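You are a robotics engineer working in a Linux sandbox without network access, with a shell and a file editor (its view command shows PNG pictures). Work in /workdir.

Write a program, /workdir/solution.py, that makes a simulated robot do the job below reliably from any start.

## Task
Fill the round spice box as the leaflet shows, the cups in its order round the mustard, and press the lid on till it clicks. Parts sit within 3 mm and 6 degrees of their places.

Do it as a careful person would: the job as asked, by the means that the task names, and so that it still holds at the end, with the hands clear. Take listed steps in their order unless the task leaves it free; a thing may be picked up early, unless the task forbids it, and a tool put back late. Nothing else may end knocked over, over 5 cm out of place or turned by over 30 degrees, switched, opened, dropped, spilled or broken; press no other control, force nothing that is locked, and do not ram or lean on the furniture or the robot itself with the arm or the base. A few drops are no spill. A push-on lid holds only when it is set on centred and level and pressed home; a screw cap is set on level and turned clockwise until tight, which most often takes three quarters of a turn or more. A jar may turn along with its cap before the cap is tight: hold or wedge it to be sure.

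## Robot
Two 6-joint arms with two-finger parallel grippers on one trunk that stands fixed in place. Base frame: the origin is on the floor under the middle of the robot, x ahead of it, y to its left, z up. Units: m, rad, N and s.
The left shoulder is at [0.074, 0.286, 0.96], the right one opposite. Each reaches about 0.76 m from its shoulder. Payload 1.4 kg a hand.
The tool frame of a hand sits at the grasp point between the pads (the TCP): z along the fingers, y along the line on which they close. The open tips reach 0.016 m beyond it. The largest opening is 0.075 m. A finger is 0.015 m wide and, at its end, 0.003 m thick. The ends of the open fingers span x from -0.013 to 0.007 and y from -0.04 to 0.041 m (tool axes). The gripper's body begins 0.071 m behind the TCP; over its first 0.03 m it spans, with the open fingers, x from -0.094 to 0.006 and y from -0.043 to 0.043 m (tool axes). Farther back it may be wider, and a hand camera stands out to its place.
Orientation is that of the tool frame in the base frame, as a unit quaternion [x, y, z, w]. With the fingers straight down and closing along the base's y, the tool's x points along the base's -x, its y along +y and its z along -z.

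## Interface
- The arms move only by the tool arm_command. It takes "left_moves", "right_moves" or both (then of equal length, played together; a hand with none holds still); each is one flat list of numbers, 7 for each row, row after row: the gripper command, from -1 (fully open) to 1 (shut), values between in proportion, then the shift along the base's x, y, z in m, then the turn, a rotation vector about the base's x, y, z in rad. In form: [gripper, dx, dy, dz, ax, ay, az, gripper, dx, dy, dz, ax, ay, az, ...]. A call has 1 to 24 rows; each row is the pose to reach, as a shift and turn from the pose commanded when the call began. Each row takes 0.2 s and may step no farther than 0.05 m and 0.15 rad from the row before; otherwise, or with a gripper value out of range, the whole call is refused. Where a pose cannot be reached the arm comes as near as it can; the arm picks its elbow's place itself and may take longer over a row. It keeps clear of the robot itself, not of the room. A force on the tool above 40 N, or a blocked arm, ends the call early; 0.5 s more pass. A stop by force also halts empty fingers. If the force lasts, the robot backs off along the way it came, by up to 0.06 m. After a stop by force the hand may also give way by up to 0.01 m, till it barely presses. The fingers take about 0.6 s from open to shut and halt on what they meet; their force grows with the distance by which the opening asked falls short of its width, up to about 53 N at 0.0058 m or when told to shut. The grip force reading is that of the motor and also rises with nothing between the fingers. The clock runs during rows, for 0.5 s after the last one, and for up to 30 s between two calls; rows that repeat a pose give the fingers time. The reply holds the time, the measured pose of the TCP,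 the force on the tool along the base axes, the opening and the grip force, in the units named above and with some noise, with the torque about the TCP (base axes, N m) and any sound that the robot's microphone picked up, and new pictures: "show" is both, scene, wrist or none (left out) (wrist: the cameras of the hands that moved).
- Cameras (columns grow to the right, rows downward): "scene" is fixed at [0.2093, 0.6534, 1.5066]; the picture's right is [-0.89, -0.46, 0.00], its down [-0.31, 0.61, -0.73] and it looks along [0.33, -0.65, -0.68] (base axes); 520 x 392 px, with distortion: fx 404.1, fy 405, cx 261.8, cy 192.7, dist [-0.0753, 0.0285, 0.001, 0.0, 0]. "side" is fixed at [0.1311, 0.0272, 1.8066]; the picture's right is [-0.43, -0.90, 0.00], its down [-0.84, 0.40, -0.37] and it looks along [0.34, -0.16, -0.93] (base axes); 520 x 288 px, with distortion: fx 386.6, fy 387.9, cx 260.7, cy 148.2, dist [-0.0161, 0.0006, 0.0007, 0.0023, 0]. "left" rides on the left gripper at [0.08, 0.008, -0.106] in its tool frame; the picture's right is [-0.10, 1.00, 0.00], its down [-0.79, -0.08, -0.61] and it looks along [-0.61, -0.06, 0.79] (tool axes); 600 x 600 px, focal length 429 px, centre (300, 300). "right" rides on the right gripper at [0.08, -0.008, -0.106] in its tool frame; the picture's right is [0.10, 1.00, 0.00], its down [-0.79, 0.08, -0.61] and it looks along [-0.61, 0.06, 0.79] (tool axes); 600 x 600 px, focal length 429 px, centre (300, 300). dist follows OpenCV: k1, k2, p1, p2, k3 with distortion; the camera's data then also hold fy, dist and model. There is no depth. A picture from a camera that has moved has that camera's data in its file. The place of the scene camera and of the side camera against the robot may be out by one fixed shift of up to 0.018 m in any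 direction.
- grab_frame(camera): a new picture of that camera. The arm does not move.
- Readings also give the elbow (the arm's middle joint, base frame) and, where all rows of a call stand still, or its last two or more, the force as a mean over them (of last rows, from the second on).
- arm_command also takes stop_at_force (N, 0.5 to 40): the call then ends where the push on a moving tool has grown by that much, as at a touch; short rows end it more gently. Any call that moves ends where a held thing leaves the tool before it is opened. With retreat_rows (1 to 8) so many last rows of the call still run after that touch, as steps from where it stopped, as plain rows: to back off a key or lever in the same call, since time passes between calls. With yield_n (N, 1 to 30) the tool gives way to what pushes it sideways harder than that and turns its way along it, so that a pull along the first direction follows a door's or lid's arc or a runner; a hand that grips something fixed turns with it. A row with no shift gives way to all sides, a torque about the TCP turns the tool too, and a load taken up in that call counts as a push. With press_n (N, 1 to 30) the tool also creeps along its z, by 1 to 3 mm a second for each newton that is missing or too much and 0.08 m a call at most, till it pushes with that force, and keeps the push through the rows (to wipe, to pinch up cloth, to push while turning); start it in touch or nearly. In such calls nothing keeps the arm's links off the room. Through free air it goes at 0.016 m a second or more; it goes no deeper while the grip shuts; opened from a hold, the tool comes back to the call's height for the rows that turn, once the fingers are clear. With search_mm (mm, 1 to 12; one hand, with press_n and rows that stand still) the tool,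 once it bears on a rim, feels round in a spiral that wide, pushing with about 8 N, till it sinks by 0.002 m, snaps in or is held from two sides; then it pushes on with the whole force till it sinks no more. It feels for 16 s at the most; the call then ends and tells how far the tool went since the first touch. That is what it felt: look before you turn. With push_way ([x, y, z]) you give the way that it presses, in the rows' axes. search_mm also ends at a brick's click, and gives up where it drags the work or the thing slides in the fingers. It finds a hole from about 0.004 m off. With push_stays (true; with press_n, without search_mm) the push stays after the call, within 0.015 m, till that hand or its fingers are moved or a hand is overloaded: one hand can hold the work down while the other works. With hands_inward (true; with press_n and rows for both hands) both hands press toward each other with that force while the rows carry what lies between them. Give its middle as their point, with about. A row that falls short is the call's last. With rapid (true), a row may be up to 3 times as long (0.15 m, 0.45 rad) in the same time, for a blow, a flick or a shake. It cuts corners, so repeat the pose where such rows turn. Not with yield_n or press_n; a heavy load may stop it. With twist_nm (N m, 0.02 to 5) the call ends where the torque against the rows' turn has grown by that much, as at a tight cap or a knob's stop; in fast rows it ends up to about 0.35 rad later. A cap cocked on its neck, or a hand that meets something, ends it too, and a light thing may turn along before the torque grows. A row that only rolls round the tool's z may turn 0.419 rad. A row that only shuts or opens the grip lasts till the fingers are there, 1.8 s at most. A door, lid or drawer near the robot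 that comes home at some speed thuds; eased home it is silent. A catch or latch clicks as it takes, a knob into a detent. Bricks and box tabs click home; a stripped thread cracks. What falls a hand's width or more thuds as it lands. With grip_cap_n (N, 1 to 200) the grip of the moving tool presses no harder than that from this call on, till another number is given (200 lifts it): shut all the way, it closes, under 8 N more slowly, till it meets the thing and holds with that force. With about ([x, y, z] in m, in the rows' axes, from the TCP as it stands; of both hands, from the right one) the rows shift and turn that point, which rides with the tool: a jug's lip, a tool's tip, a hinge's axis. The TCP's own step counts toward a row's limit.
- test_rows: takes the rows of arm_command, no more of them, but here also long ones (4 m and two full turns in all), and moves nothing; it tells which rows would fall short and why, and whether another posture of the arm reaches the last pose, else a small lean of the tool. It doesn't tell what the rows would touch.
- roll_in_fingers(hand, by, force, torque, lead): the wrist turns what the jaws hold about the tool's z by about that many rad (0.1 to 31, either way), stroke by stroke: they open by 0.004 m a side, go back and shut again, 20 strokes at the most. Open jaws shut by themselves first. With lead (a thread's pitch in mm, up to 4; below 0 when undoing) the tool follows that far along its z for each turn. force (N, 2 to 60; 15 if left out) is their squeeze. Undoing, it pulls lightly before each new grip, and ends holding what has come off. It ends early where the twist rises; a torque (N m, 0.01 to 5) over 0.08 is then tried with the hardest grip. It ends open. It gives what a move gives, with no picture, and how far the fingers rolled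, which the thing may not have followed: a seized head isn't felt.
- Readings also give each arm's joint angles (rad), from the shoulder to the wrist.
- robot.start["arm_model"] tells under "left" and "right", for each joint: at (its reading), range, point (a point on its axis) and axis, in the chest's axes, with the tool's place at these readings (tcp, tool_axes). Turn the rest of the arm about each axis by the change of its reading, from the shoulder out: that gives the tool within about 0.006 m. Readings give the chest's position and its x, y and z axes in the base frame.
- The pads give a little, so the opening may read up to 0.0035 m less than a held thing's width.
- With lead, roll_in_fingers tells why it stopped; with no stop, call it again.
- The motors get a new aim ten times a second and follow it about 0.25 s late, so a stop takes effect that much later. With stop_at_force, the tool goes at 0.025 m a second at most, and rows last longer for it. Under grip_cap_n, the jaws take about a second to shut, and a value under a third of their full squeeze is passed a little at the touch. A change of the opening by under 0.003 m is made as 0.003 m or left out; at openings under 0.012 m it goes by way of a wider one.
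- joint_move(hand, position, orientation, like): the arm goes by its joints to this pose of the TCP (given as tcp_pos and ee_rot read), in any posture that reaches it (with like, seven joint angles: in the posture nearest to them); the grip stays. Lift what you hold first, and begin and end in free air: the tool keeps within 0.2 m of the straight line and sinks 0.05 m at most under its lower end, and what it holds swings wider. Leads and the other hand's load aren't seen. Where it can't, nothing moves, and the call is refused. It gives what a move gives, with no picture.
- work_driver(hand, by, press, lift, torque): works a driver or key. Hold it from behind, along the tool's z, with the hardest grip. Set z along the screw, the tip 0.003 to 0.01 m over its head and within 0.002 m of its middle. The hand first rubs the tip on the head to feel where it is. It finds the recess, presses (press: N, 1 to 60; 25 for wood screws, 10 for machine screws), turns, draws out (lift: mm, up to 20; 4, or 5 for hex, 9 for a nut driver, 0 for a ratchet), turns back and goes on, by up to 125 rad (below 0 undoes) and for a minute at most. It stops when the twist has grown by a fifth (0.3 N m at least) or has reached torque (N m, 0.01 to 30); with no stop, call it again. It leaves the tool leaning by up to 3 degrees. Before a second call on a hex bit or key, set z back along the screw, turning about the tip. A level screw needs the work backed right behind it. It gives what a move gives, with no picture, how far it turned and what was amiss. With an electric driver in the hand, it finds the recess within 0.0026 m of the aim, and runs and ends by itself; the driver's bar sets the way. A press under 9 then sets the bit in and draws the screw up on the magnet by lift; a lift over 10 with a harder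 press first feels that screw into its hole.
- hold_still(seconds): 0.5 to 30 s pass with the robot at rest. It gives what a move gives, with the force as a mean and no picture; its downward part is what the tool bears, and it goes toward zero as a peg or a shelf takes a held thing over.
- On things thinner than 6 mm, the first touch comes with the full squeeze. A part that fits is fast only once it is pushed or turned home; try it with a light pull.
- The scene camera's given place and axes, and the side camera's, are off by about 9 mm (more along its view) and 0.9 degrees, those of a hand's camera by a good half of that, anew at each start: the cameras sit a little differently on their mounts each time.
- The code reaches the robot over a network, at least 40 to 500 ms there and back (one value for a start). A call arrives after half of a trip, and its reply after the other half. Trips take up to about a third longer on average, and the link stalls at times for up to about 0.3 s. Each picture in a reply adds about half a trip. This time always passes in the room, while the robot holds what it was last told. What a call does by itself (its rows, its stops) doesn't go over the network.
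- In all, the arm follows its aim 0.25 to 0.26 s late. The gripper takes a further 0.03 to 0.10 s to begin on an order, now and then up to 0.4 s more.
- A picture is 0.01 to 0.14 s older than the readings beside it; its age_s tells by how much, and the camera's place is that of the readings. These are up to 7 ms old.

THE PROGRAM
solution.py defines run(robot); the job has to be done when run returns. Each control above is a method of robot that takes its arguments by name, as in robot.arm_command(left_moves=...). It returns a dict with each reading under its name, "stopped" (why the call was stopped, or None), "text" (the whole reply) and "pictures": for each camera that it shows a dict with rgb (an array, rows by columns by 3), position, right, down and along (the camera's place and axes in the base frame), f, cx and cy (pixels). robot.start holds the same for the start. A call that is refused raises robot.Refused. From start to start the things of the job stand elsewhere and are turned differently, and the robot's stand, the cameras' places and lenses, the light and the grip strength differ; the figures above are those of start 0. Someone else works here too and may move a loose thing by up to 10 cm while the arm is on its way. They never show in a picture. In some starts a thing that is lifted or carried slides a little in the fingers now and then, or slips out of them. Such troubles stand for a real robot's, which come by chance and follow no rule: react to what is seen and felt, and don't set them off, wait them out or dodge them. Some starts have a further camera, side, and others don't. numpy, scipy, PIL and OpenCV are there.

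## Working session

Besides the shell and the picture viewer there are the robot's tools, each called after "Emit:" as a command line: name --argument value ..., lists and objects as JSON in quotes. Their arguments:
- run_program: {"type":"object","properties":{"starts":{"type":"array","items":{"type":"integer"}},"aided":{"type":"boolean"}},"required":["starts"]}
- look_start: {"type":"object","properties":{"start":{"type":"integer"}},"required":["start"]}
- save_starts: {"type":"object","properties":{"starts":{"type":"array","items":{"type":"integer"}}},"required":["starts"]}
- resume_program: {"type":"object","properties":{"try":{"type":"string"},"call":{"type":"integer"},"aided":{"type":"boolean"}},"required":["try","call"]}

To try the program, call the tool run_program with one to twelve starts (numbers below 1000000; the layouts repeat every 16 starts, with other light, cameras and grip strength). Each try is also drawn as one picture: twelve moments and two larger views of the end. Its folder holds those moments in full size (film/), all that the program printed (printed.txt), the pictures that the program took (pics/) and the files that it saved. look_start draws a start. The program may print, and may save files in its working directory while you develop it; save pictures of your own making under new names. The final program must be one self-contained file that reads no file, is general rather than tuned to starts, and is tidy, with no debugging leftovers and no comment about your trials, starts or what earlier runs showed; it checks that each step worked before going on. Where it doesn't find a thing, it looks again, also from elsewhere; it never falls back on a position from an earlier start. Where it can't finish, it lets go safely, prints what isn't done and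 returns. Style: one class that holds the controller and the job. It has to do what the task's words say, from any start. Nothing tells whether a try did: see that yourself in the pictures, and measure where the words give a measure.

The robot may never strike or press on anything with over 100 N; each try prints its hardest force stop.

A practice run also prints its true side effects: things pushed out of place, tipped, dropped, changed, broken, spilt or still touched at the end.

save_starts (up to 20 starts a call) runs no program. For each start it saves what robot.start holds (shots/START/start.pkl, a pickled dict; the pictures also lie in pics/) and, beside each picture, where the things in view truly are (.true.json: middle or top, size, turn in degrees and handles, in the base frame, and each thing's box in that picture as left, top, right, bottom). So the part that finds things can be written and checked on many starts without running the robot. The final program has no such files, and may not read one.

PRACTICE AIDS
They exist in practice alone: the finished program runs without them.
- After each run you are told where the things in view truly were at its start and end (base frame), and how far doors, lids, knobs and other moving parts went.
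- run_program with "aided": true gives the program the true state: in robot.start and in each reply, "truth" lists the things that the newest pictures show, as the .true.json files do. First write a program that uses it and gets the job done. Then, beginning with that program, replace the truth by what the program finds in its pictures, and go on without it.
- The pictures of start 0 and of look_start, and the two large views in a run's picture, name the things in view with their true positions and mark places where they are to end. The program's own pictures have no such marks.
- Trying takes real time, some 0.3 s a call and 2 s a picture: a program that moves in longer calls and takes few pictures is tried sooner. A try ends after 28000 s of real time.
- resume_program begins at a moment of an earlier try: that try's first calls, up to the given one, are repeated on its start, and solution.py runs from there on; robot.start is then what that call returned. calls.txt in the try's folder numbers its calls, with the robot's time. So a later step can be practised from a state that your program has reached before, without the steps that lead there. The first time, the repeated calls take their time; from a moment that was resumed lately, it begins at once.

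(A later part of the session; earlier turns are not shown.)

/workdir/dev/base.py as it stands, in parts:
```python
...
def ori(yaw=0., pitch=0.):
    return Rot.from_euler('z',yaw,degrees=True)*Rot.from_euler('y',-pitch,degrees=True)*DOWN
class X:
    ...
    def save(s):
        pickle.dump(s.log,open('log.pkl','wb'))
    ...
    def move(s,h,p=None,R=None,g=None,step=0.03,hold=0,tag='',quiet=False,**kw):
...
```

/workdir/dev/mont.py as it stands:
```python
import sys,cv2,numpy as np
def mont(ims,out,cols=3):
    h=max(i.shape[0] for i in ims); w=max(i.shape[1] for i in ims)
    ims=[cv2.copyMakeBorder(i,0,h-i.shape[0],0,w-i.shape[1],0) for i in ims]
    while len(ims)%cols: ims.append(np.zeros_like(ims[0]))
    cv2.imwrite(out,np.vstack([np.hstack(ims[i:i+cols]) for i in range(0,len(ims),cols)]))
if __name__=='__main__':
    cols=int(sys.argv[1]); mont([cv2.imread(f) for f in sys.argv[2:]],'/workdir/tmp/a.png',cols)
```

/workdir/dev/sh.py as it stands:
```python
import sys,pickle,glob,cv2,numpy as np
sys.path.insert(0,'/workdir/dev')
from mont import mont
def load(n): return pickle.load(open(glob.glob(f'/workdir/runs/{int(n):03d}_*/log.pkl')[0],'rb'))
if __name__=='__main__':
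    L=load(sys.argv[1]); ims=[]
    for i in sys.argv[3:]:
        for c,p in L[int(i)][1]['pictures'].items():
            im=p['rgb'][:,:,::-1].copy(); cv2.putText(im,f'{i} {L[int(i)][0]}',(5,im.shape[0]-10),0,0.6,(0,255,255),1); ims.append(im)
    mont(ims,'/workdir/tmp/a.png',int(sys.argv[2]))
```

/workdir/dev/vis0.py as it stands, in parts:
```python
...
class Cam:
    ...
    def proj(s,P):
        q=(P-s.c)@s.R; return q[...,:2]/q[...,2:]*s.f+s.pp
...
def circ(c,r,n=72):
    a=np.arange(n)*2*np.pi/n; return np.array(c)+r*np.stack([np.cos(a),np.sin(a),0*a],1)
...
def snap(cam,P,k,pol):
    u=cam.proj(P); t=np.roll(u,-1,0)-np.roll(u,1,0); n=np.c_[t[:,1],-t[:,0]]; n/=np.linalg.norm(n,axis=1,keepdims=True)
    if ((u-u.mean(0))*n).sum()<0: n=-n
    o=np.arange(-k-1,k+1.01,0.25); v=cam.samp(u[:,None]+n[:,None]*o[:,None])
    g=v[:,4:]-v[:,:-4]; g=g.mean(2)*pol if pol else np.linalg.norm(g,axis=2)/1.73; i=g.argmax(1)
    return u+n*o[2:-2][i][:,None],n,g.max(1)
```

View /workdir/tmp/b.png

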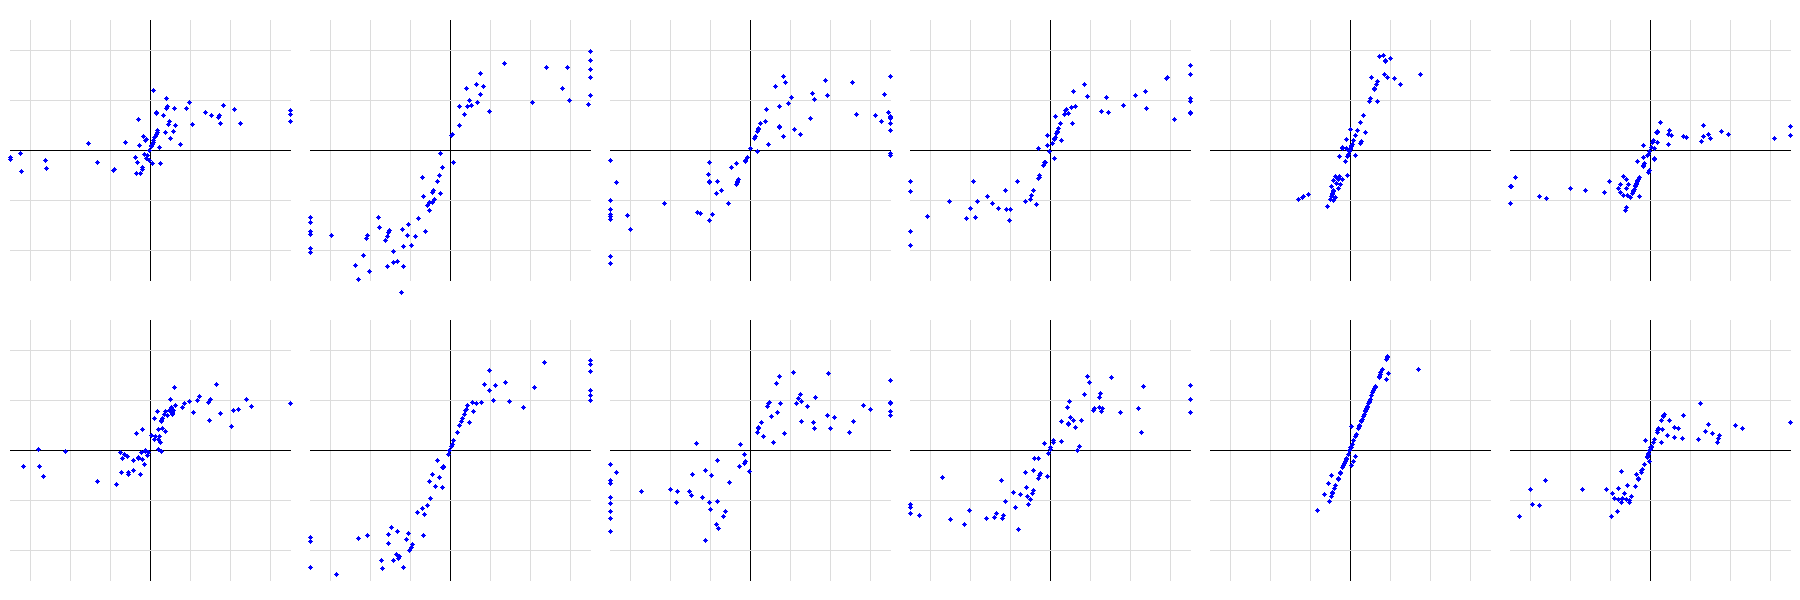

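```bash
cd /workdir
cat > dev/e5.py <<'E'
G=np.array([-0.001,0,0.009])
class Y(X):
    def __init__(s,robot):
        X.__init__(s,robot); st=robot.start
        s.T={}; s.upd(st)
    def upd(s,r):
        st=[t for t in r['truth'] if t['name']=='cinnamon stick']
        for t in r['truth']: s.T[t['name']]=t
        if len(st)==2: s.T['s0'],s.T['s1']=st
        elif st and 's0' in s.T:
            s.T[min(('s0','s1'),key=lambda n:np.linalg.norm(s.c(n)-st[0]['centre']))]=st[0]
    def c(s,n): return np.array(s.T[n]['centre'])
    def go(s,h,p,R,n=0,look=None,**kw):
        p=np.array(p)-R.apply(G)
        r=s.move(h,p,R,quiet=True,**kw)
        for i in range(n):
            e=p-r[h+'_tcp_pos']
            if np.linalg.norm(e)<0.0008: break
            r=s.move(h,s.cp[h]+e,quiet=True)
        if 'out of reach' in r['text'] or r['stopped']: print('!!',p,r['stopped'],[l for l in r['text'].split('\n') if 'reach' in l])
        if look: s.look(h,look)
    def look(s,h,tag):
        r=s.move(h,quiet=True,show='wrist',tag=tag); s.upd(r)
    def rep(s,h,n,tag):
        t=s.T[n]; r=s.last; print(len(s.log)-1,tag,n,t['centre'],t['yaw'],t['tilt'],'G',(r[h+'_tcp_pos']+s.cr[h].apply(G)).round(4),'F',r[h+'_contact_force'],r[h+'_opening'],r[h+'_gripper_force'],r.get('sound',''))
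    def servo(s,h,n,goal,it=2,tag=''):
        for i in range(it):
            e=goal-s.c(n)
            if i and abs(e).max()<0.0007: break
            s.move(h,s.cp[h]+e,step=0.008,quiet=True,show='wrist',tag=tag+' '+n); s.upd(s.last)
        s.rep(h,n,tag)
def gr(w): return 1-2*w/0.075
def run(robot):
    x=Y(robot); h='right'
    try:
        x.move('left',[0.3,0.3,0.97],quiet=True)
        B='round spice box'; b=x.c(B); R=ori(25,20)
        x.go(h,[0.45,b[1]-0.03,0.88],ori(25,10),look='box')
        x.go(h,[b[0]-0.045,b[1],0.82],R,g=gr(0.01),look='box')
        x.go(h,[b[0]-0.045,b[1],0.772],R,step=0.015)
        x.go(h,[0.425-0.066,b[1],0.772],R,step=0.008)
        x.go(h,[0.425-0.05,b[1],0.772],R,step=0.008)
        x.go(h,[0.425-0.05,b[1],0.83],R)
        x.go(h,[0.45,b[1]+0.02,0.85],ori(30,0),g=-1,look='box'); x.rep(h,B,'dragged'); b=x.c(B)
        for n,a,psi,th in (('mustard',None,35,15),('urad dal',120,110,15),('chilli powder',60,50,15),('turmeric',0,-10,22),('chana dal',300,110,10),('fennel',240,50,20),('cumin',180,0,22)):
            n+=' cup'; c=x.c(n); R=ori(np.degrees(np.arctan2(c[1]+0.3,c[0]-0.06)),th)
            x.go(h,[c[0],c[1],0.825],R,g=-1,look='over '+n)
            x.go(h,[c[0],c[1],0.795],R,n=2,look='near '+n)
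            x.go(h,[c[0],c[1],0.774],R,n=3,step=0.01)
            x.move(h,g=1,hold=6,grip_cap_n=20,quiet=True); x.look(h,'grip '+n); x.rep(h,n,'grip')
            x.go(h,[c[0],c[1],0.83],R,step=0.012,look='lift '+n); x.rep(h,n,'lift')
            t=b[:2]+(0 if a is None else 0.051*np.array([np.cos(np.radians(a)),np.sin(np.radians(a))])); R=ori(psi,th)
            x.go(h,[*t,0.83],R,step=0.02,look='above '+n)
            print('goal',t.round(4))
            x.servo(h,n,np.r_[t,0.812],2,'high'); x.servo(h,n,np.r_[t,0.785],2,'mid'); x.servo(h,n,np.r_[t,0.763],3,'low')
            x.move(h,g=gr(0.053),hold=3,quiet=True); x.look(h,'open '+n); x.rep(h,n,'open')
            x.move(h,x.cp[h]+[0,0,0.05],step=0.01,quiet=True); x.look(h,'done '+n)
        x.go(h,[0.45,b[1]+0.02,0.85],ori(30,0),g=-1,look='box')
    finally: x.save()
E
cat dev/base.py dev/kin.py dev/e5.py > solution.py
```

```text
(no output)
```

Emit:
run_program --starts '[2]' --aided true

```text
start 2: the program ran to its end; ended at 321 s after 199 calls; force stops 0; side effects: none; picture: runs/007_start2/film.png
truly, at the start (base frame, m): round spice box middle [0.55, 0.004, 0.764], turned -74.0 degrees; mustard cup middle [0.495, -0.28, 0.762], turned -90.0 degrees; turmeric cup middle [0.41, -0.18, 0.762], turned -90.0 degrees; chilli powder cup middle [0.495, -0.18, 0.762], turned -90.0 degrees; urad dal cup middle [0.58, -0.18, 0.762], turned -90.0 degrees; cumin cup middle [0.41, -0.38, 0.762], turned -90.0 degrees; fennel cup middle [0.495, -0.38, 0.762], turned -90.0 degrees; chana dal cup middle [0.41, -0.28, 0.762], turned -90.0 degrees; inner plate middle [0.436, 0.258, 0.755], turned -93.0 degrees; cinnamon stick middle [0.565, -0.255, 0.751], turned -90.0 degrees; cinnamon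 stick middle [0.565, -0.345, 0.751], turned -90.0 degrees; little spice spoon middle [0.625, -0.355, 0.754], turned -90.0 degrees; spice box lid middle [0.595, 0.383, 0.773], turned -93.0 degrees; blue tray middle [0.519, 0.322, 0.747], turned -93.0 degrees; dishcloth middle [0.556, -0.597, 0.759], its own corners [[0.514, -0.574, 0.741], [0.511, -0.653, 0.747], [0.653, -0.644, 0.742], [0.7, -0.522, 0.741]], 27% lying open; navy tray middle [0.52, -0.28, 0.747], turned -90.0 degrees
truly, at the end (base frame, m): round spice box middle [0.423, 0.007, 0.764], turned -74.0 degrees; mustard cup middle [0.423, 0.007, 0.762], turned -57.0 degrees; turmeric cup middle [0.476, 0.009, 0.762], turned -117.0 degrees; chilli powder cup middle [0.449, 0.052, 0.762], turned -55.0 degrees; urad dal cup middle [0.399, 0.054, 0.762], turned 7.0 degrees; cumin cup middle [0.371, 0.007, 0.762], turned -76.0 degrees; fennel cup middle [0.398, -0.039, 0.762], turned -29.0 degrees; chana dal cup middle [0.448, -0.039, 0.762], turned 16.0 degrees; inner plate middle [0.436, 0.258, 0.755], turned -93.0 degrees; cinnamon stick middle [0.565, -0.255, 0.751], turned -90.0 degrees; cinnamon stick middle [0.565, -0.345, 0.751], turned -90.0 degrees; little spice spoon middle [0.625, -0.355, 0.754], turned -90.0 degrees; spice box lid middle [0.595, 0.383, 0.773], turned -93.0 degrees; blue tray middle [0.519, 0.322, 0.747], turned -93.0 degrees; navy tray middle [0.52, -0.28, 0.747], turned -90.0 degrees; spice box leaflet middle [0.847, 0.049, 0.873], turned -82.0 degrees
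 
goal [0.474 0.007]
108 high turmeric cup [0.473, 0.008, 0.811] -118.0 0 G [0.4766 0.0054 0.824 ] F [2.8, 3.6, -0.2] 0.0467 16.4 
110 mid turmeric cup [0.475, 0.006, 0.782] -118.0 0 G [0.4775 0.0044 0.7959] F [4.3, 4.4, -1.6] 0.0467 16.0 
113 low turmeric cup [0.475, 0.006, 0.762] -118.0 0 G [0.4765 0.0059 0.7758] F [4.5, 3.9, 0.5] 0.0467 16.4 
115 open turmeric cup [0.475, 0.007, 0.762] -118.0 0 G [0.476  0.0069 0.7752] F [-0.4, -0.2, -0.1] 0.0527 0.2 
128 grip chana dal cup [0.41, -0.279, 0.762] -90.0 0 G [ 0.4093 -0.2795  0.7724] F [0.5, 0.5, -0.4] 0.047 15.4 
130 lift chana dal cup [0.393, -0.284, 0.812] -90.0 0 G [ 0.393  -0.2838  0.8228] F [0.0, -0.1, -0.6] 0.047 16.0 
goal [ 0.4485 -0.0372]
134 high chana dal cup [0.45, -0.037, 0.812] 17.0 2 G [ 0.4485 -0.0415  0.8243] F [-2.2, -1.0, -0.2] 0.047 15.3 
136 mid chana dal cup [0.448, -0.037, 0.782] 17.0 5 G [ 0.4463 -0.0405  0.7938] F [-0.8, -0.1, 0.9] 0.047 15.8 
139 low chana dal cup [0.449, -0.037, 0.764] 17.0 4 G [ 0.447  -0.0403  0.7755] F [1.0, 1.2, 1.7] 0.047 15.4 
141 open chana dal cup [0.449, -0.038, 0.762] 17.0 0 G [ 0.4472 -0.0409  0.7741] F [0.7, 0.4, 0.7] 0.053 0.0 
155 grip fennel cup [0.495, -0.38, 0.762] -90.0 0 G [ 0.495  -0.38    0.7737] F [1.4, -0.1, 1.6] 0.0467 15.5 
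157 lift fennel cup [0.476, -0.384, 0.81] -90.0 1 G [ 0.4767 -0.3847  0.8221] F [0.0, 0.2, -0.5] 0.0467 15.9 
goal [ 0.3975 -0.0372]
161 high fennel cup [0.397, -0.037, 0.812] -29.0 2 G [ 0.3968 -0.0383  0.8254] F [3.4, 3.0, -0.8] 0.0467 16.1 
163 mid fennel cup [0.398, -0.038, 0.785] -29.0 1 G [ 0.3971 -0.038   0.7977] F [2.5, 1.0, -0.3] 0.0467 15.4 
166 low fennel cup [0.398, -0.038, 0.763] -30.0 1 G [ 0.3961 -0.0374  0.7755] F [-1.4, -1.8, -0.4] 0.0467 15.5 
168 open fennel cup [0.398, -0.038, 0.762] -30.0 0 G [ 0.396  -0.0372  0.7755] F [0.0, -0.8, 0.6] 0.0527 0.1 
182 grip cumin cup [0.41, -0.381, 0.762] -89.0 0 G [ 0.4103 -0.3805  0.7743] F [0.0, -0.9, 1.0] 0.0465 16.1 
184 lift cumin cup [0.391, -0.384, 0.81] -89.0 0 G [ 0.3924 -0.3846  0.8228] F [0.7, -0.3, 0.9] 0.0462 15.8 
goal [0.372 0.007]
188 high cumin cup [0.373, 0.007, 0.812] -76.0 0 G [0.3755 0.0056 0.8272] F [2.3, 4.4, -0.3] 0.0462 16.2 
190 mid cumin cup [0.373, 0.006, 0.784] -76.0 1 G [0.3743 0.0068 0.7989] F [1.8, 0.4, -1.3] 0.0462 16.0 
193 low cumin cup [0.371, 0.007, 0.762] -76.0 1 G [0.3725 0.0077 0.7772] F [0.2, -0.3, -0.2] 0.0462 15.8 
195 open cumin cup [0.371, 0.007, 0.762] -76.0 0 G [0.3726 0.0076 0.7773] F [-0.6, -1.5, -0.2] 0.0532 0.1
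```

```bash
cd /workdir; head -c 4200 runs/007*/printed.txt
```

```text
!! [0.44913397 0.0235     0.859     ] None ['right hand out of reach, approached as far as the arm can: row 3 (row 3: joint 4 at its end (1 is at the shoulder); short by 0.017 m and 0.07 rad)']
11 dragged round spice box [0.423, 0.007, 0.764] -74.0 0 G [0.4378 0.0213 0.8519] F [0.0, 0.0, 1.4] 0.0747 0.0 
23 grip mustard cup [0.495, -0.28, 0.762] -90.0 0 G [ 0.4946 -0.2787  0.7732] F [-2.0, -0.9, 0.1] 0.047 16.2 
25 lift mustard cup [0.477, -0.284, 0.81] -90.0 1 G [ 0.4775 -0.2849  0.8215] F [-3.2, 0.0, -0.5] 0.047 16.3 
goal [0.423 0.007]
29 high mustard cup [0.423, 0.007, 0.811] -57.0 1 G [0.4234 0.005  0.8241] F [-4.7, -3.4, -0.7] 0.047 16.3 
31 mid mustard cup [0.425, 0.006, 0.785] -57.0 1 G [0.4249 0.0046 0.7981] F [-3.5, -2.5, -0.7] 0.047 16.3 
33 low mustard cup [0.423, 0.007, 0.763] -58.0 1 G [0.4214 0.0076 0.7754] F [-2.6, -2.6, -0.1] 0.047 16.0 
35 open mustard cup [0.423, 0.007, 0.762] -57.0 0 G [0.4222 0.0069 0.7758] F [-0.7, -1.0, 0.7] 0.053 0.2 
49 grip urad dal cup [0.58, -0.18, 0.762] -90.0 0 G [ 0.5773 -0.1801  0.7683] F [1.5, 0.6, -0.1] 0.0462 15.9 
51 lift urad dal cup [0.564, -0.184, 0.815] -90.0 1 G [ 0.5617 -0.184   0.8222] F [2.8, -0.3, 0.0] 0.0462 16.0 
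goal [0.3975 0.0512]
55 high urad dal cup [0.398, 0.052, 0.813] 7.0 2 G [0.3984 0.0452 0.8219] F [-5.8, -4.2, 0.2] 0.0462 15.8 
57 mid urad dal cup [0.398, 0.05, 0.783] 7.0 2 G [0.3973 0.0458 0.7925] F [-0.7, -0.8, -0.9] 0.0462 15.7 
59 low urad dal cup [0.398, 0.051, 0.763] 7.0 2 G [0.3968 0.0465 0.7711] F [-3.4, -4.3, 2.1] 0.0462 15.9 
61 open urad dal cup [0.398, 0.051, 0.762] 7.0 0 G [0.3975 0.0465 0.7714] F [-0.1, 0.3, 0.8] 0.0532 0.2 
75 grip chilli powder cup [0.495, -0.18, 0.762] -90.0 0 G [ 0.4939 -0.1803  0.7713] F [-3.3, -0.4, 1.2] 0.0462 16.0 
77 lift chilli powder cup [0.478, -0.185, 0.812] -90.0 1 G [ 0.4771 -0.184   0.822 ] F [-1.6, -0.8, -1.5] 0.0462 15.8 
goal [0.4485 0.0512]
81 high chilli powder cup [0.448, 0.051, 0.81] -55.0 1 G [0.4488 0.0485 0.8226] F [3.8, 5.9, 0.3] 0.0462 16.3 
83 mid chilli powder cup [0.449, 0.05, 0.781] -55.0 1 G [0.4488 0.0475 0.7931] F [-5.2, -4.2, -0.1] 0.0462 15.9 
86 low chilli powder cup [0.449, 0.052, 0.762] -55.0 1 G [0.447  0.0511 0.7741] F [-2.9, -3.6, 1.3] 0.0462 15.7 
88 open chilli powder cup [0.449, 0.052, 0.762] -55.0 0 G [0.4479 0.0507 0.7743] F [1.0, 0.2, 0.3] 0.0532 0.0 
102 grip turmeric cup [0.409, -0.179, 0.762] -90.0 0 G [ 0.4091 -0.1793  0.7727] F [0.4, 0.5, -0.1] 0.0467 16.1 
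104 lift turmeric cup [0.392, -0.185, 0.812] -90.0 0 G [ 0.3918 -0.1845  0.8235] F [-0.5, -0.6, -0.9] 0.0467 15.7 
goal [0.474 0.007]
108 high turmeric cup [0.473, 0.008, 0.811] -118.0 0 G [0.4766 0.0054 0.824 ] F [2.8, 3.6, -0.2] 0.0467 16.4 
110 mid turmeric cup [0.475, 0.006, 0.782] -118.0 0 G [0.4775 0.0044 0.7959] F [4.3, 4.4, -1.6] 0.0467 16.0 
113 low turmeric cup [0.475, 0.006, 0.762] -118.0 0 G [0.4765 0.0059 0.7758] F [4.5, 3.9, 0.5] 0.0467 16.4 
115 open turmeric cup [0.475, 0.007, 0.762] -118.0 0 G [0.476  0.0069 0.7752] F [-0.4, -0.2, -0.1] 0.0527 0.2 
128 grip chana dal cup [0.41, -0.279, 0.762] -90.0 0 G [ 0.4093 -0.2795  0.7724] F [0.5, 0.5, -0.4] 0.047 15.4 
130 lift chana dal cup [0.393, -0.284, 0.812] -90.0 0 G [ 0.393  -0.2838  0.8228] F [0.0, -0.1, -0.6] 0.047 16.0 
goal [ 0.4485 -0.0372]
134 high chana dal cup [0.45, -0.037, 0.812] 17.0 2 G [ 0.4485 -0.0415  0.8243] F [-2.2, -1.0, -0.2] 0.047 15.3 
136 mid chana dal cup [0.448, -0.037, 0.782] 17.0 5 G [ 0.4463 -0.0405  0.7938] F [-0.8, -0.1, 0.9] 0.047 15.8 
139 low chana dal cup [0.449, -0.037, 0.764] 17.0 4 G [ 0.447  -0.0403  0.7755] F [1.0, 1.2, 1.7] 0.047 15.4 
141 open chana dal cup [0.449, -0.038, 0.762] 17.0 0 G [ 0.4472 -0.0409  0.7741] F [0.7, 0.4, 0.7] 0.053 0.0 
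155 grip fennel cup [0.495, -0.38, 0.762] -90.0 0 G [ 0.495  -0.38    0.7737] F [1.4, -0.1, 1.6] 0.0467 15.5 
157 lift fennel cup [0.476, -0.384, 0.81] -90.0 1 G [ 0.4767 -0.3847  0.8221] F [0.0, 0.2, -0.5] 0.0467 15.9 
goal [ 0.3975 -0.0372]
161 high fennel cup [0.397, -0.037, 0.812] -29.0 2 G [ 0.3968 -0.0383  0.8254] F [3.4, 3.0, -0.8] 0.0467 16.1 
163 mid fennel cup [0.398, -0.038, 0.785] -29.0 1 G [ 0.3971 -0.038   0.7977] F [2.5, 1.0, -0.3] 0.0467 15.4 
166 low fenn
```

```bash
cd /workdir
python3 -c "
import sys; sys.path.insert(0,'dev')
from sh import *
L=load(7); print([(i,t) for i,(t,r) in enumerate(L) if r['pictures']][:14])"; python3 dev/sh.py 7 3 3 29 86 188 193 199
```

```text
[(0, 'start'), (3, 'box'), (5, 'box'), (11, 'box'), (13, 'over mustard cup'), (17, 'near mustard cup'), (23, 'grip mustard cup'), (25, 'lift mustard cup'), (27, 'above mustard cup'), (28, 'high mustard cup'), (29, 'high mustard cup'), (30, 'mid mustard cup'), (31, 'mid mustard cup'), (32, 'low mustard cup')]
```

View /workdir/tmp/a.png

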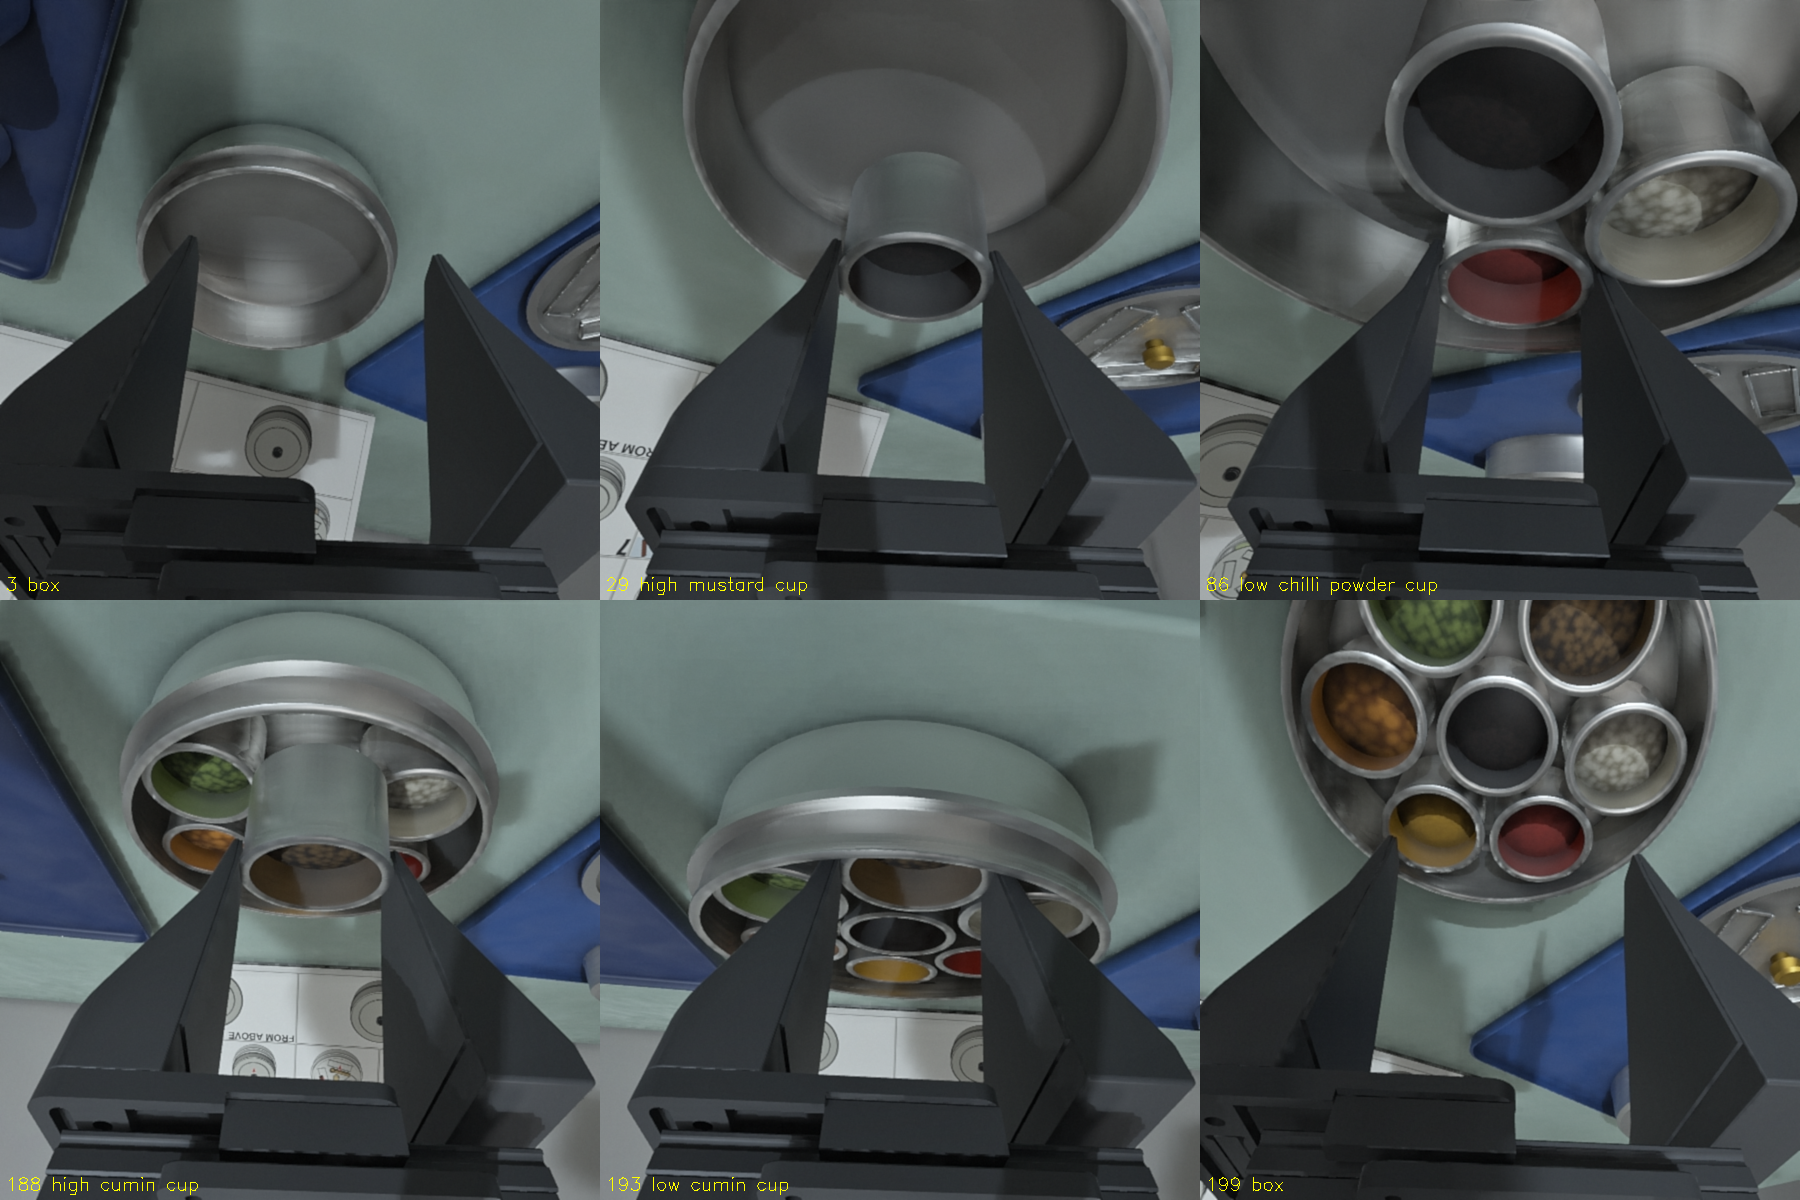

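```bash
cd /workdir; cat > tmp/g.py <<'E'
import sys; sys.path.insert(0,'dev')
from sh import *; from vis0 import *; from kin import *
np.set_printoptions(precision=2,suppress=True,linewidth=170)
def fitcam(cam,circs,ks,x=np.zeros(6)):
    c0,R0=cam.c.copy(),cam.R.copy()
    def setp(x): cam.c=c0+x[:3]; cam.R=Rot.from_rotvec(x[3:]).as_matrix()@R0
    for k in ks:
        setp(x); D=[]
        for c,rad,pol in circs:
            P=circ(c,rad,120); u,n,g=snap(cam,P,k,pol); m=(g>2)&(u>3).all(1)&(u<596).all(1); D.append(np.c_[P,u,n][m])
        D=np.vstack(D)
        def f(x): setp(x); return np.r_[((cam.proj(D[:,:3])-D[:,3:5])*D[:,5:]).sum(1),x[3:]*k*10]
        s=least_squares(f,x,loss='soft_l1',f_scale=k/5); x=s.x
    setp(x); print(x[:3]*1000,np.degrees(x[3:]),np.median(abs(s.fun)))
def grid(im,half,res,rs):
    n=im.shape[0]
    for r in rs:
        for a in range(0,360,30): cv2.ellipse(im,(n*8-8,n*8-8),(int(r/res*16),)*2,0,a,a+4,(0,0,255),1,cv2.LINE_AA,4)
    return im
if __name__=='__main__':
    r=load(7)[199][1]; cam=Cam(r['pictures']['right'])
    C=np.array([t['centre'] for t in r['truth'] if 'cup' in t['name']]); C[:,2]=0.78
    cam.c=cam.c+C[0]-cam.onz([297,135],0.78)
    fitcam(cam,[(c,a,p) for c in C for a,p in((0.024,-1),(0.02,1))],(10,8,6,4,3,2,2))
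    a=grid(cam.top([0.423,0.007],0.788,0.09,0.0002)[:,:,::-1].copy(),0.09,0.0002,(0.075,0.078,0.081,0.084))
    cam=Cam(load(3)[1][1]['pictures']['left']); c=np.array([0.441,0.182,0.752])
    cam.c=cam.c+[0.441,0.182,0.766]-cam.onz([290,117],0.766)
    fitcam(cam,[(c,0.0795,-1)],(15,10,8,6,4,3,2,2))
    b=grid(cam.top(c,0.749,0.09,0.0002)[:,:,::-1].copy(),0.09,0.0002,(0.01,0.07,0.08))
    mont([a,b],'tmp/a.png',2)
    ims=[]
    for s in (0,6,8,10):
        d=pickle.load(open(f'shots/{s}/start.pkl','rb')); import json
        t=[t for t in json.load(open(f'shots/{s}/pics/000_left.true.json'))['things'] if t['name']=='inner plate'][0]
        ims.append(Cam(d['pictures']['left']).top(t['centre'],0.749,0.11,0.0005)[:,:,::-1].copy())
    mont(ims,'tmp/b.png',4)
E
python3 tmp/g.py
```

```text
[-3.45 -0.07 -3.38] [-0.85 -1.19  2.02] 0.9461681677497307
[-6.07 -0.03 -3.66] [ 0.06 -1.53 -0.01] 0.17247304114777104
```

View /workdir/tmp/a.png

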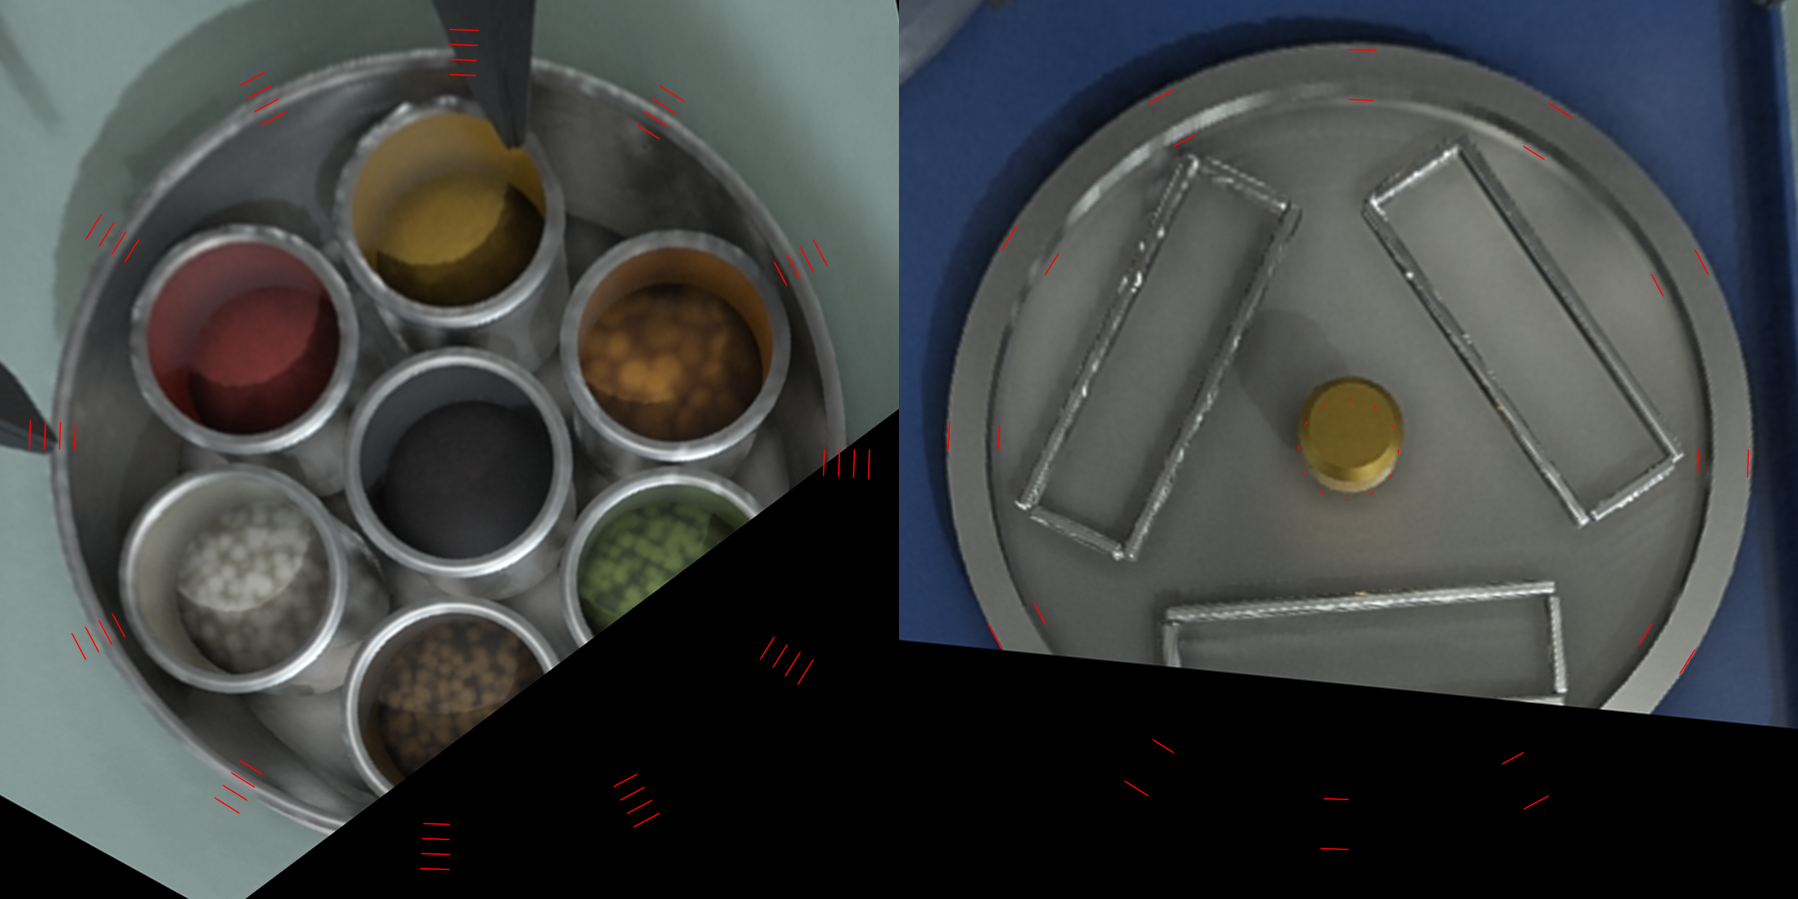

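```bash
cd /workdir
sed -n '1,/^def gr/p' dev/e5.py > dev/e5b.py
cat > dev/e6.py <<'E'
def run(robot):
    x=Y(robot); h='left'
    def put(n,c): x.T[n]={'centre':c}
    put('inner plate',[0.436,0.258,0.755]); put('s0',[0.565,-0.255,0.751]); put('s1',[0.565,-0.345,0.751]); put('little spice spoon',[0.625,-0.355,0.754]); put('spice box lid',[0.595,0.383,0.773])
    B='round spice box'; b=x.c(B)
    try:
        x.go('right',[0.38,-0.3,0.92],ori(0,0))
        n='inner plate'; c=x.c(n); R=ori(-25,12)
        x.go(h,[c[0]+0.0,c[1],0.87],ori(-25,0),g=-1,look='plate')
        x.go(h,[c[0],c[1],0.79],R,n=2,look='near '+n)
        x.go(h,[c[0],c[1],0.759],R,n=3,step=0.01)
        x.move(h,g=1,hold=8,grip_cap_n=35,quiet=True); x.look(h,'grip '+n); x.rep(h,n,'grip')
        x.go(h,[c[0],c[1],0.82],R,step=0.012,look='lift '+n); x.rep(h,n,'lift')
        x.go(h,[*b[:2],0.82],R,step=0.02,look='above '+n)
        for z in (0.81,0.801,0.796,0.793): x.servo(h,n,np.r_[b[:2],z],2,'down')
        x.move(h,g=gr(0.04),hold=3,quiet=True); x.look(h,'open '+n); x.rep(h,n,'open')
        x.move(h,x.cp[h]+[0,0,0.05],step=0.01,quiet=True); x.look(h,'done '+n)
        x.go(h,[0.38,0.3,0.92],ori(0,0))
        h='right'
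        x.go(h,[0.42,0,0.86],ori(35,0),look='plate')
        for n,a,psi,lam,z in (('little spice spoon',180,90,15,0.756),('s0',60,-30,8,0.755),('s1',300,30,8,0.755)):
            c=x.c(n); R=Rot.from_euler('y',-lam,degrees=True)*ori(90,5); a+=x.T['inner plate']['yaw']+90; psi+=x.T['inner plate']['yaw']+90
            if lam==15: c=c+[0,0.006,0]
            x.go(h,[0.48,c[1],0.86],ori(0,5),look='far '+n)
            x.go(h,[c[0]-0.01,c[1],0.81],R,g=gr(0.036),n=1,look='over '+n)
            x.go(h,[c[0],c[1],0.78],R,n=2,look='near '+n)
            x.go(h,[c[0],c[1],z],R,n=3,step=0.01)
            x.move(h,g=1,hold=6,grip_cap_n=15,quiet=True); x.look(h,'grip '+n); x.rep(h,n,'grip')
            x.go(h,[c[0]-0.01,c[1],0.815],R,step=0.012,look='lift '+n); x.rep(h,n,'lift')
            t=x.c('inner plate')[:2]+0.042*np.array([np.cos(np.radians(a)),np.sin(np.radians(a))]); R=ori(psi,5)
            if n=='s0': R=Rot.from_rotvec(np.radians(12)*np.array([np.cos(np.radians(psi)),np.sin(np.radians(psi)),0]))*R
            x.go(h,[*t,0.825],R,step=0.02,look='above '+n)
            print('goal',t.round(4))
            x.servo(h,n,np.r_[t,0.805],2,'high'); x.servo(h,n,np.r_[t,0.793],2,'low')
            x.move(h,g=gr(0.022),hold=3,quiet=True); x.look(h,'open '+n)
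            x.move(h,x.cp[h]+[0,0,0.04],step=0.01,quiet=True); x.look(h,'done '+n); x.rep(h,n,'done')
        x.go(h,[0.42,0,0.86],ori(35,0),g=-1,look='plate')
        x.go('right',[0.38,-0.3,0.92],ori(0,0))
    finally: x.save()
E
cat dev/base.py dev/kin.py dev/e5b.py dev/e6.py > solution.py
```

```text
(no output)
```

Emit:
resume_program --try "007_start2" --call 199 --aided true

```text
start 2: the program ran to its end; ended at 550 s after 153 calls; force stops 0; side effects: sb plate is still touched; picture: runs/008_start2/film.png
truly, at the start (base frame, m): round spice box middle [0.55, 0.004, 0.764], turned -74.0 degrees; mustard cup middle [0.495, -0.28, 0.762], turned -90.0 degrees; turmeric cup middle [0.41, -0.18, 0.762], turned -90.0 degrees; chilli powder cup middle [0.495, -0.18, 0.762], turned -90.0 degrees; urad dal cup middle [0.58, -0.18, 0.762], turned -90.0 degrees; cumin cup middle [0.41, -0.38, 0.762], turned -90.0 degrees; fennel cup middle [0.495, -0.38, 0.762], turned -90.0 degrees; chana dal cup middle [0.41, -0.28, 0.762], turned -90.0 degrees; inner plate middle [0.436, 0.258, 0.755], turned -93.0 degrees; cinnamon stick middle [0.565, -0.255, 0.751], turned -90.0 degrees; cinnamon stick middle [0.565, -0.345, 0.751], turned -90.0 degrees; little spice spoon middle [0.625, -0.355, 0.754], turned -90.0 degrees; spice box lid middle [0.595, 0.383, 0.773], turned -93.0 degrees; blue tray middle [0.519, 0.322, 0.747], turned -93.0 degrees; dishcloth middle [0.556, -0.597, 0.759], its own corners [[0.514, -0.574, 0.741], [0.511, -0.653, 0.747], [0.653, -0.644, 0.742], [0.7, -0.522, 0.741]], 27% lying open; navy tray middle [0.52, -0.28, 0.747], turned -90.0 degrees
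truly, at the end (base frame, m): round spice box middle [0.423, 0.007, 0.764], turned -74.0 degrees; mustard cup middle [0.423, 0.007, 0.762], turned -57.0 degrees; turmeric cup middle [0.476, 0.009, 0.762], turned -117.0 degrees; chilli powder cup middle [0.449, 0.052, 0.762], turned -55.0 degrees; urad dal cup middle [0.399, 0.054, 0.762], turned 7.0 degrees; cumin cup middle [0.371, 0.007, 0.762], turned -76.0 degrees; fennel cup middle [0.398, -0.039, 0.762], turned -29.0 degrees; chana dal cup middle [0.448, -0.039, 0.762], turned 16.0 degrees; inner plate middle [0.384, 0.288, 0.915], turned -60.0 degrees; cinnamon stick middle [0.621, -0.195, 0.751], turned -91.0 degrees; cinnamon stick middle [0.533, -0.346, 0.751], turned -86.0 degrees; little spice spoon middle [0.447, 0.093, 0.746], turned -6.0 degrees; spice box lid middle [0.595, 0.383, 0.773], turned -93.0 degrees; dishcloth middle [0.556, -0.597, 0.759], its own corners [[0.514, -0.574, 0.741], [0.511, -0.653, 0.747], [0.653, -0.644, 0.742], [0.7, -0.522, 0.741]], 27% lying open; navy tray middle [0.52, -0.28, 0.747], turned -90.0 degrees; blue tray middle [0.519, 0.322, 0.747], turned -93.0 degrees
4204 0.0883 0.8235] F [0.4, -0.8, -0.4] 0.008 35.1 
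58 low little spice spoon [0.414, 0.094, 0.817] -67.0 6 G [0.4074 0.0984 0.8174] F [-1.3, 0.8, -0.2] 0.008 35.4 
62 done little spice spoon [0.447, 0.093, 0.746] -6.0 67 G [0.4069 0.0972 0.818 ] F [-0.2, -0.2, -0.4] 0.022 0.1 
!! [ 0.4782194 -0.255      0.8688786] None ['right hand out of reach, approached as far as the arm can: row 1 (row 1: joint 4 at its end (1 is at the shoulder); short by 0.027 m and 0.035 rad)']
78 grip s0 [0.621, -0.195, 0.751] -91.0 0 G [ 0.5624 -0.2534  0.7533] F [0.7, 0.2, -0.7] 0.0 39.4 
80 lift s0 [0.621, -0.195, 0.751] -91.0 0 G [ 0.6231 -0.3736  0.8456] F [0.9, 0.0, 1.4] 0.0 40.4 
!! [0.38292046 0.328179   0.83368458] None ["right hand out of reach, approached as far as the arm can: row 1 (row 1: the arm can't take that pose from this posture; short by 0.011 m and 0.017 rad)"]
goal [0.3847 0.33  ]
91 high s0 [0.621, -0.195, 0.751] -91.0 0 G [0.4801 0.0054 0.853 ] F [0.4, -0.5, -0.9] 0.0 39.9 
99 low s0 [0.621, -0.195, 0.751] -91.0 0 G [0.4538 0.0366 0.8539] F [0.6, 0.2, 1.1] 0.0 39.8 
103 done s0 [0.621, -0.195, 0.751] -91.0 0 G [0.4534 0.0368 0.8538] F [0.7, -0.3, 1.3] 0.022 0.0 
!! [ 0.4782194 -0.344      0.8688786] None ["right hand out of reach, approached as far as the arm can: row 1 (row 1: the arm can't take that pose from this posture; short by 0.027 m and 0.0 rad)"]
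122 grip s1 [0.533, -0.346, 0.751] -86.0 45 G [ 0.5546 -0.3425  0.7506] F [-1.0, -0.4, 0.4] 0.0 0.1 
124 lift s1 [0.533, -0.346, 0.751] -86.0 45 G [ 0.5987 -0.3461  0.8227] F [-2.0, 0.4, -0.3] 0.0 0.1 
!! [0.41908395 0.26484213 0.8338786 ] None ["right hand out of reach, approached as far as the arm can: row 1 (row 1: the arm can't take that pose from this posture; short by 0.01 m and 0.017 rad)"]
goal [0.42   0.2664]
135 high s1 [0.533, -0.346, 0.751] -86.0 45 G [ 0.5159 -0.0474  0.8241] F [-1.9, -1.0, -0.2] 0.0 0.1 
143 low s1 [0.533, -0.346, 0.751] -86.0 45 G [ 0.501  -0.0218  0.8267] F [-1.1, 0.2, 0.4] 0.0 0.0 
147 done s1 [0.533, -0.346, 0.751] -86.0 45 G [ 0.4991 -0.0231  0.8267] F [0.5, 0.2, -0.7] 0.022 0.1 
!! [ 4.19180848e-01 -5.73576436e-04  8.69000000e-01] None ['right hand out of reach, approached as far as the arm can: row 1 (row 1: joint 4 at its end (1 is at the shoulder); short by 0.028 m and 0.0 rad)']
!! [ 0.379 -0.3    0.929] None ["right hand out of reach, approached as far as the arm can: row 1 (row 1: the arm can't take that pose from this posture; short by 0.019 m and 0.035 rad)"]
```

```bash
cd /workdir; head -c 1800 runs/008*/printed.txt;  python3 -c "
import sys; sys.path.insert(0,'dev')
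from sh import *
L=load(8); print([(i,t[:9]) for i,(t,r) in enumerate(L) if r['pictures']]); print('arm_model' in L[0][1])"
```

```text
11 grip inner plate [0.434, 0.251, 0.755] -90.0 0 G [0.439  0.2591 0.7589] F [0.8, -0.9, 1.8] 0.042 29.6 
13 lift inner plate [0.429, 0.252, 0.809] -86.0 3 G [0.4343 0.2596 0.814 ] F [0.0, 1.0, -2.2] 0.041 30.2 
17 down inner plate [0.422, 0.008, 0.809] -86.0 1 G [4.215e-01 2.000e-04 8.177e-01] F [-1.1, 1.3, -2.2] 0.041 30.1 
19 down inner plate [0.423, 0.007, 0.801] -86.0 2 G [ 4.225e-01 -8.000e-04  8.087e-01] F [-2.0, 1.5, -1.7] 0.041 30.1 
21 down inner plate [0.423, 0.007, 0.794] -86.0 1 G [ 4.222e-01 -7.000e-04  8.026e-01] F [1.5, 0.1, 0.5] 0.041 30.3 
23 down inner plate [0.423, 0.007, 0.793] -86.0 1 G [ 0.4221 -0.0013  0.801 ] F [1.2, -0.4, -0.8] 0.041 29.8 
25 open inner plate [0.423, 0.006, 0.793] -85.0 1 G [ 0.4224 -0.0014  0.801 ] F [1.0, 0.1, -1.6] 0.0415 12.6 
45 grip little spice spoon [0.626, -0.354, 0.758] -87.0 17 G [ 0.6238 -0.3475  0.7535] F [-0.3, 0.1, 0.5] 0.008 34.7 
47 lift little spice spoon [0.618, -0.354, 0.815] -87.0 16 G [ 0.6168 -0.3472  0.8116] F [2.0, -0.6, -0.8] 0.008 35.4 
!! [0.34712922 0.26608065 0.8338786 ] None ["right hand out of reach, approached as far as the arm can: row 1 (row 1: the arm can't take that pose from this posture; short by 0.017 m and 0.017 rad)"]
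goal [0.3463 0.2676]
54 high little spice spoon [0.428, 0.084, 0.824] -67.0 6 G [0.4204 0.0883 0.8235] F [0.4, -0.8, -0.4] 0.008 35.1 
58 low little spice spoon [0.414, 0.094, 0.817] -67.0 6 G [0.4074 0.0984 0.8174] F [-1.3, 0.8, -0.2] 0.008 35.4 
62 done little spice spoon [0.447, 0.093, 0.746] -6.0 67 G [0.4069 0.0972 0.818 ] F [-0.2, -0.2, -0.4] 0.022 0.1 
!! [ 0.4782194 -0.255      0.8688786] None ['right hand out of reach, approached as far as the arm can: row 1 (row 1: joint 4 at its end (1 is at the shoulder); short by 0.027 m and 0.035 rad)']
78 grip s0 [0.621, -0.[(0, 'start'), (3, 'plate'), (7, 'near inne'), (11, 'grip inne'), (13, 'lift inne'), (15, 'above inn'), (16, 'down inne'), (17, 'down inne'), (18, 'down inne'), (19, 'down inne'), (20, 'down inne'), (21, 'down inne'), (22, 'down inne'), (23, 'down inne'), (25, 'open inne'), (27, 'done inne'), (30, 'plate'), (32, 'far littl'), (35, 'over litt'), (39, 'near litt'), (45, 'grip litt'), (47, 'lift litt'), (50, 'above lit'), (52, 'high litt'), (54, 'high litt'), (56, 'low littl'), (58, 'low littl'), (60, 'open litt'), (62, 'done litt'), (65, 'far s0'), (68, 'over s0'), (72, 'near s0'), (78, 'grip s0'), (80, 'lift s0'), (83, 'above s0'), (87, 'high s0'), (91, 'high s0'), (95, 'low s0'), (99, 'low s0'), (101, 'open s0'), (103, 'done s0'), (109, 'far s1'), (112, 'over s1'), (116, 'near s1'), (122, 'grip s1'), (124, 'lift s1'), (127, 'above s1'), (131, 'high s1'), (135, 'high s1'), (139, 'low s1'), (143, 'low s1'), (145, 'open s1'), (147, 'done s1'), (152, 'plate')]
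True
```

```bash
cd /workdir; python3 dev/sh.py 8 3 7 11 23 39 47 72; python3 -c "
import cv2,numpy as np
a=cv2.imread('tmp/a.png'); cv2.imwrite('tmp/a.png',np.vstack([a[:420],a[600:1020]]))"
```

```text
(no output)
```

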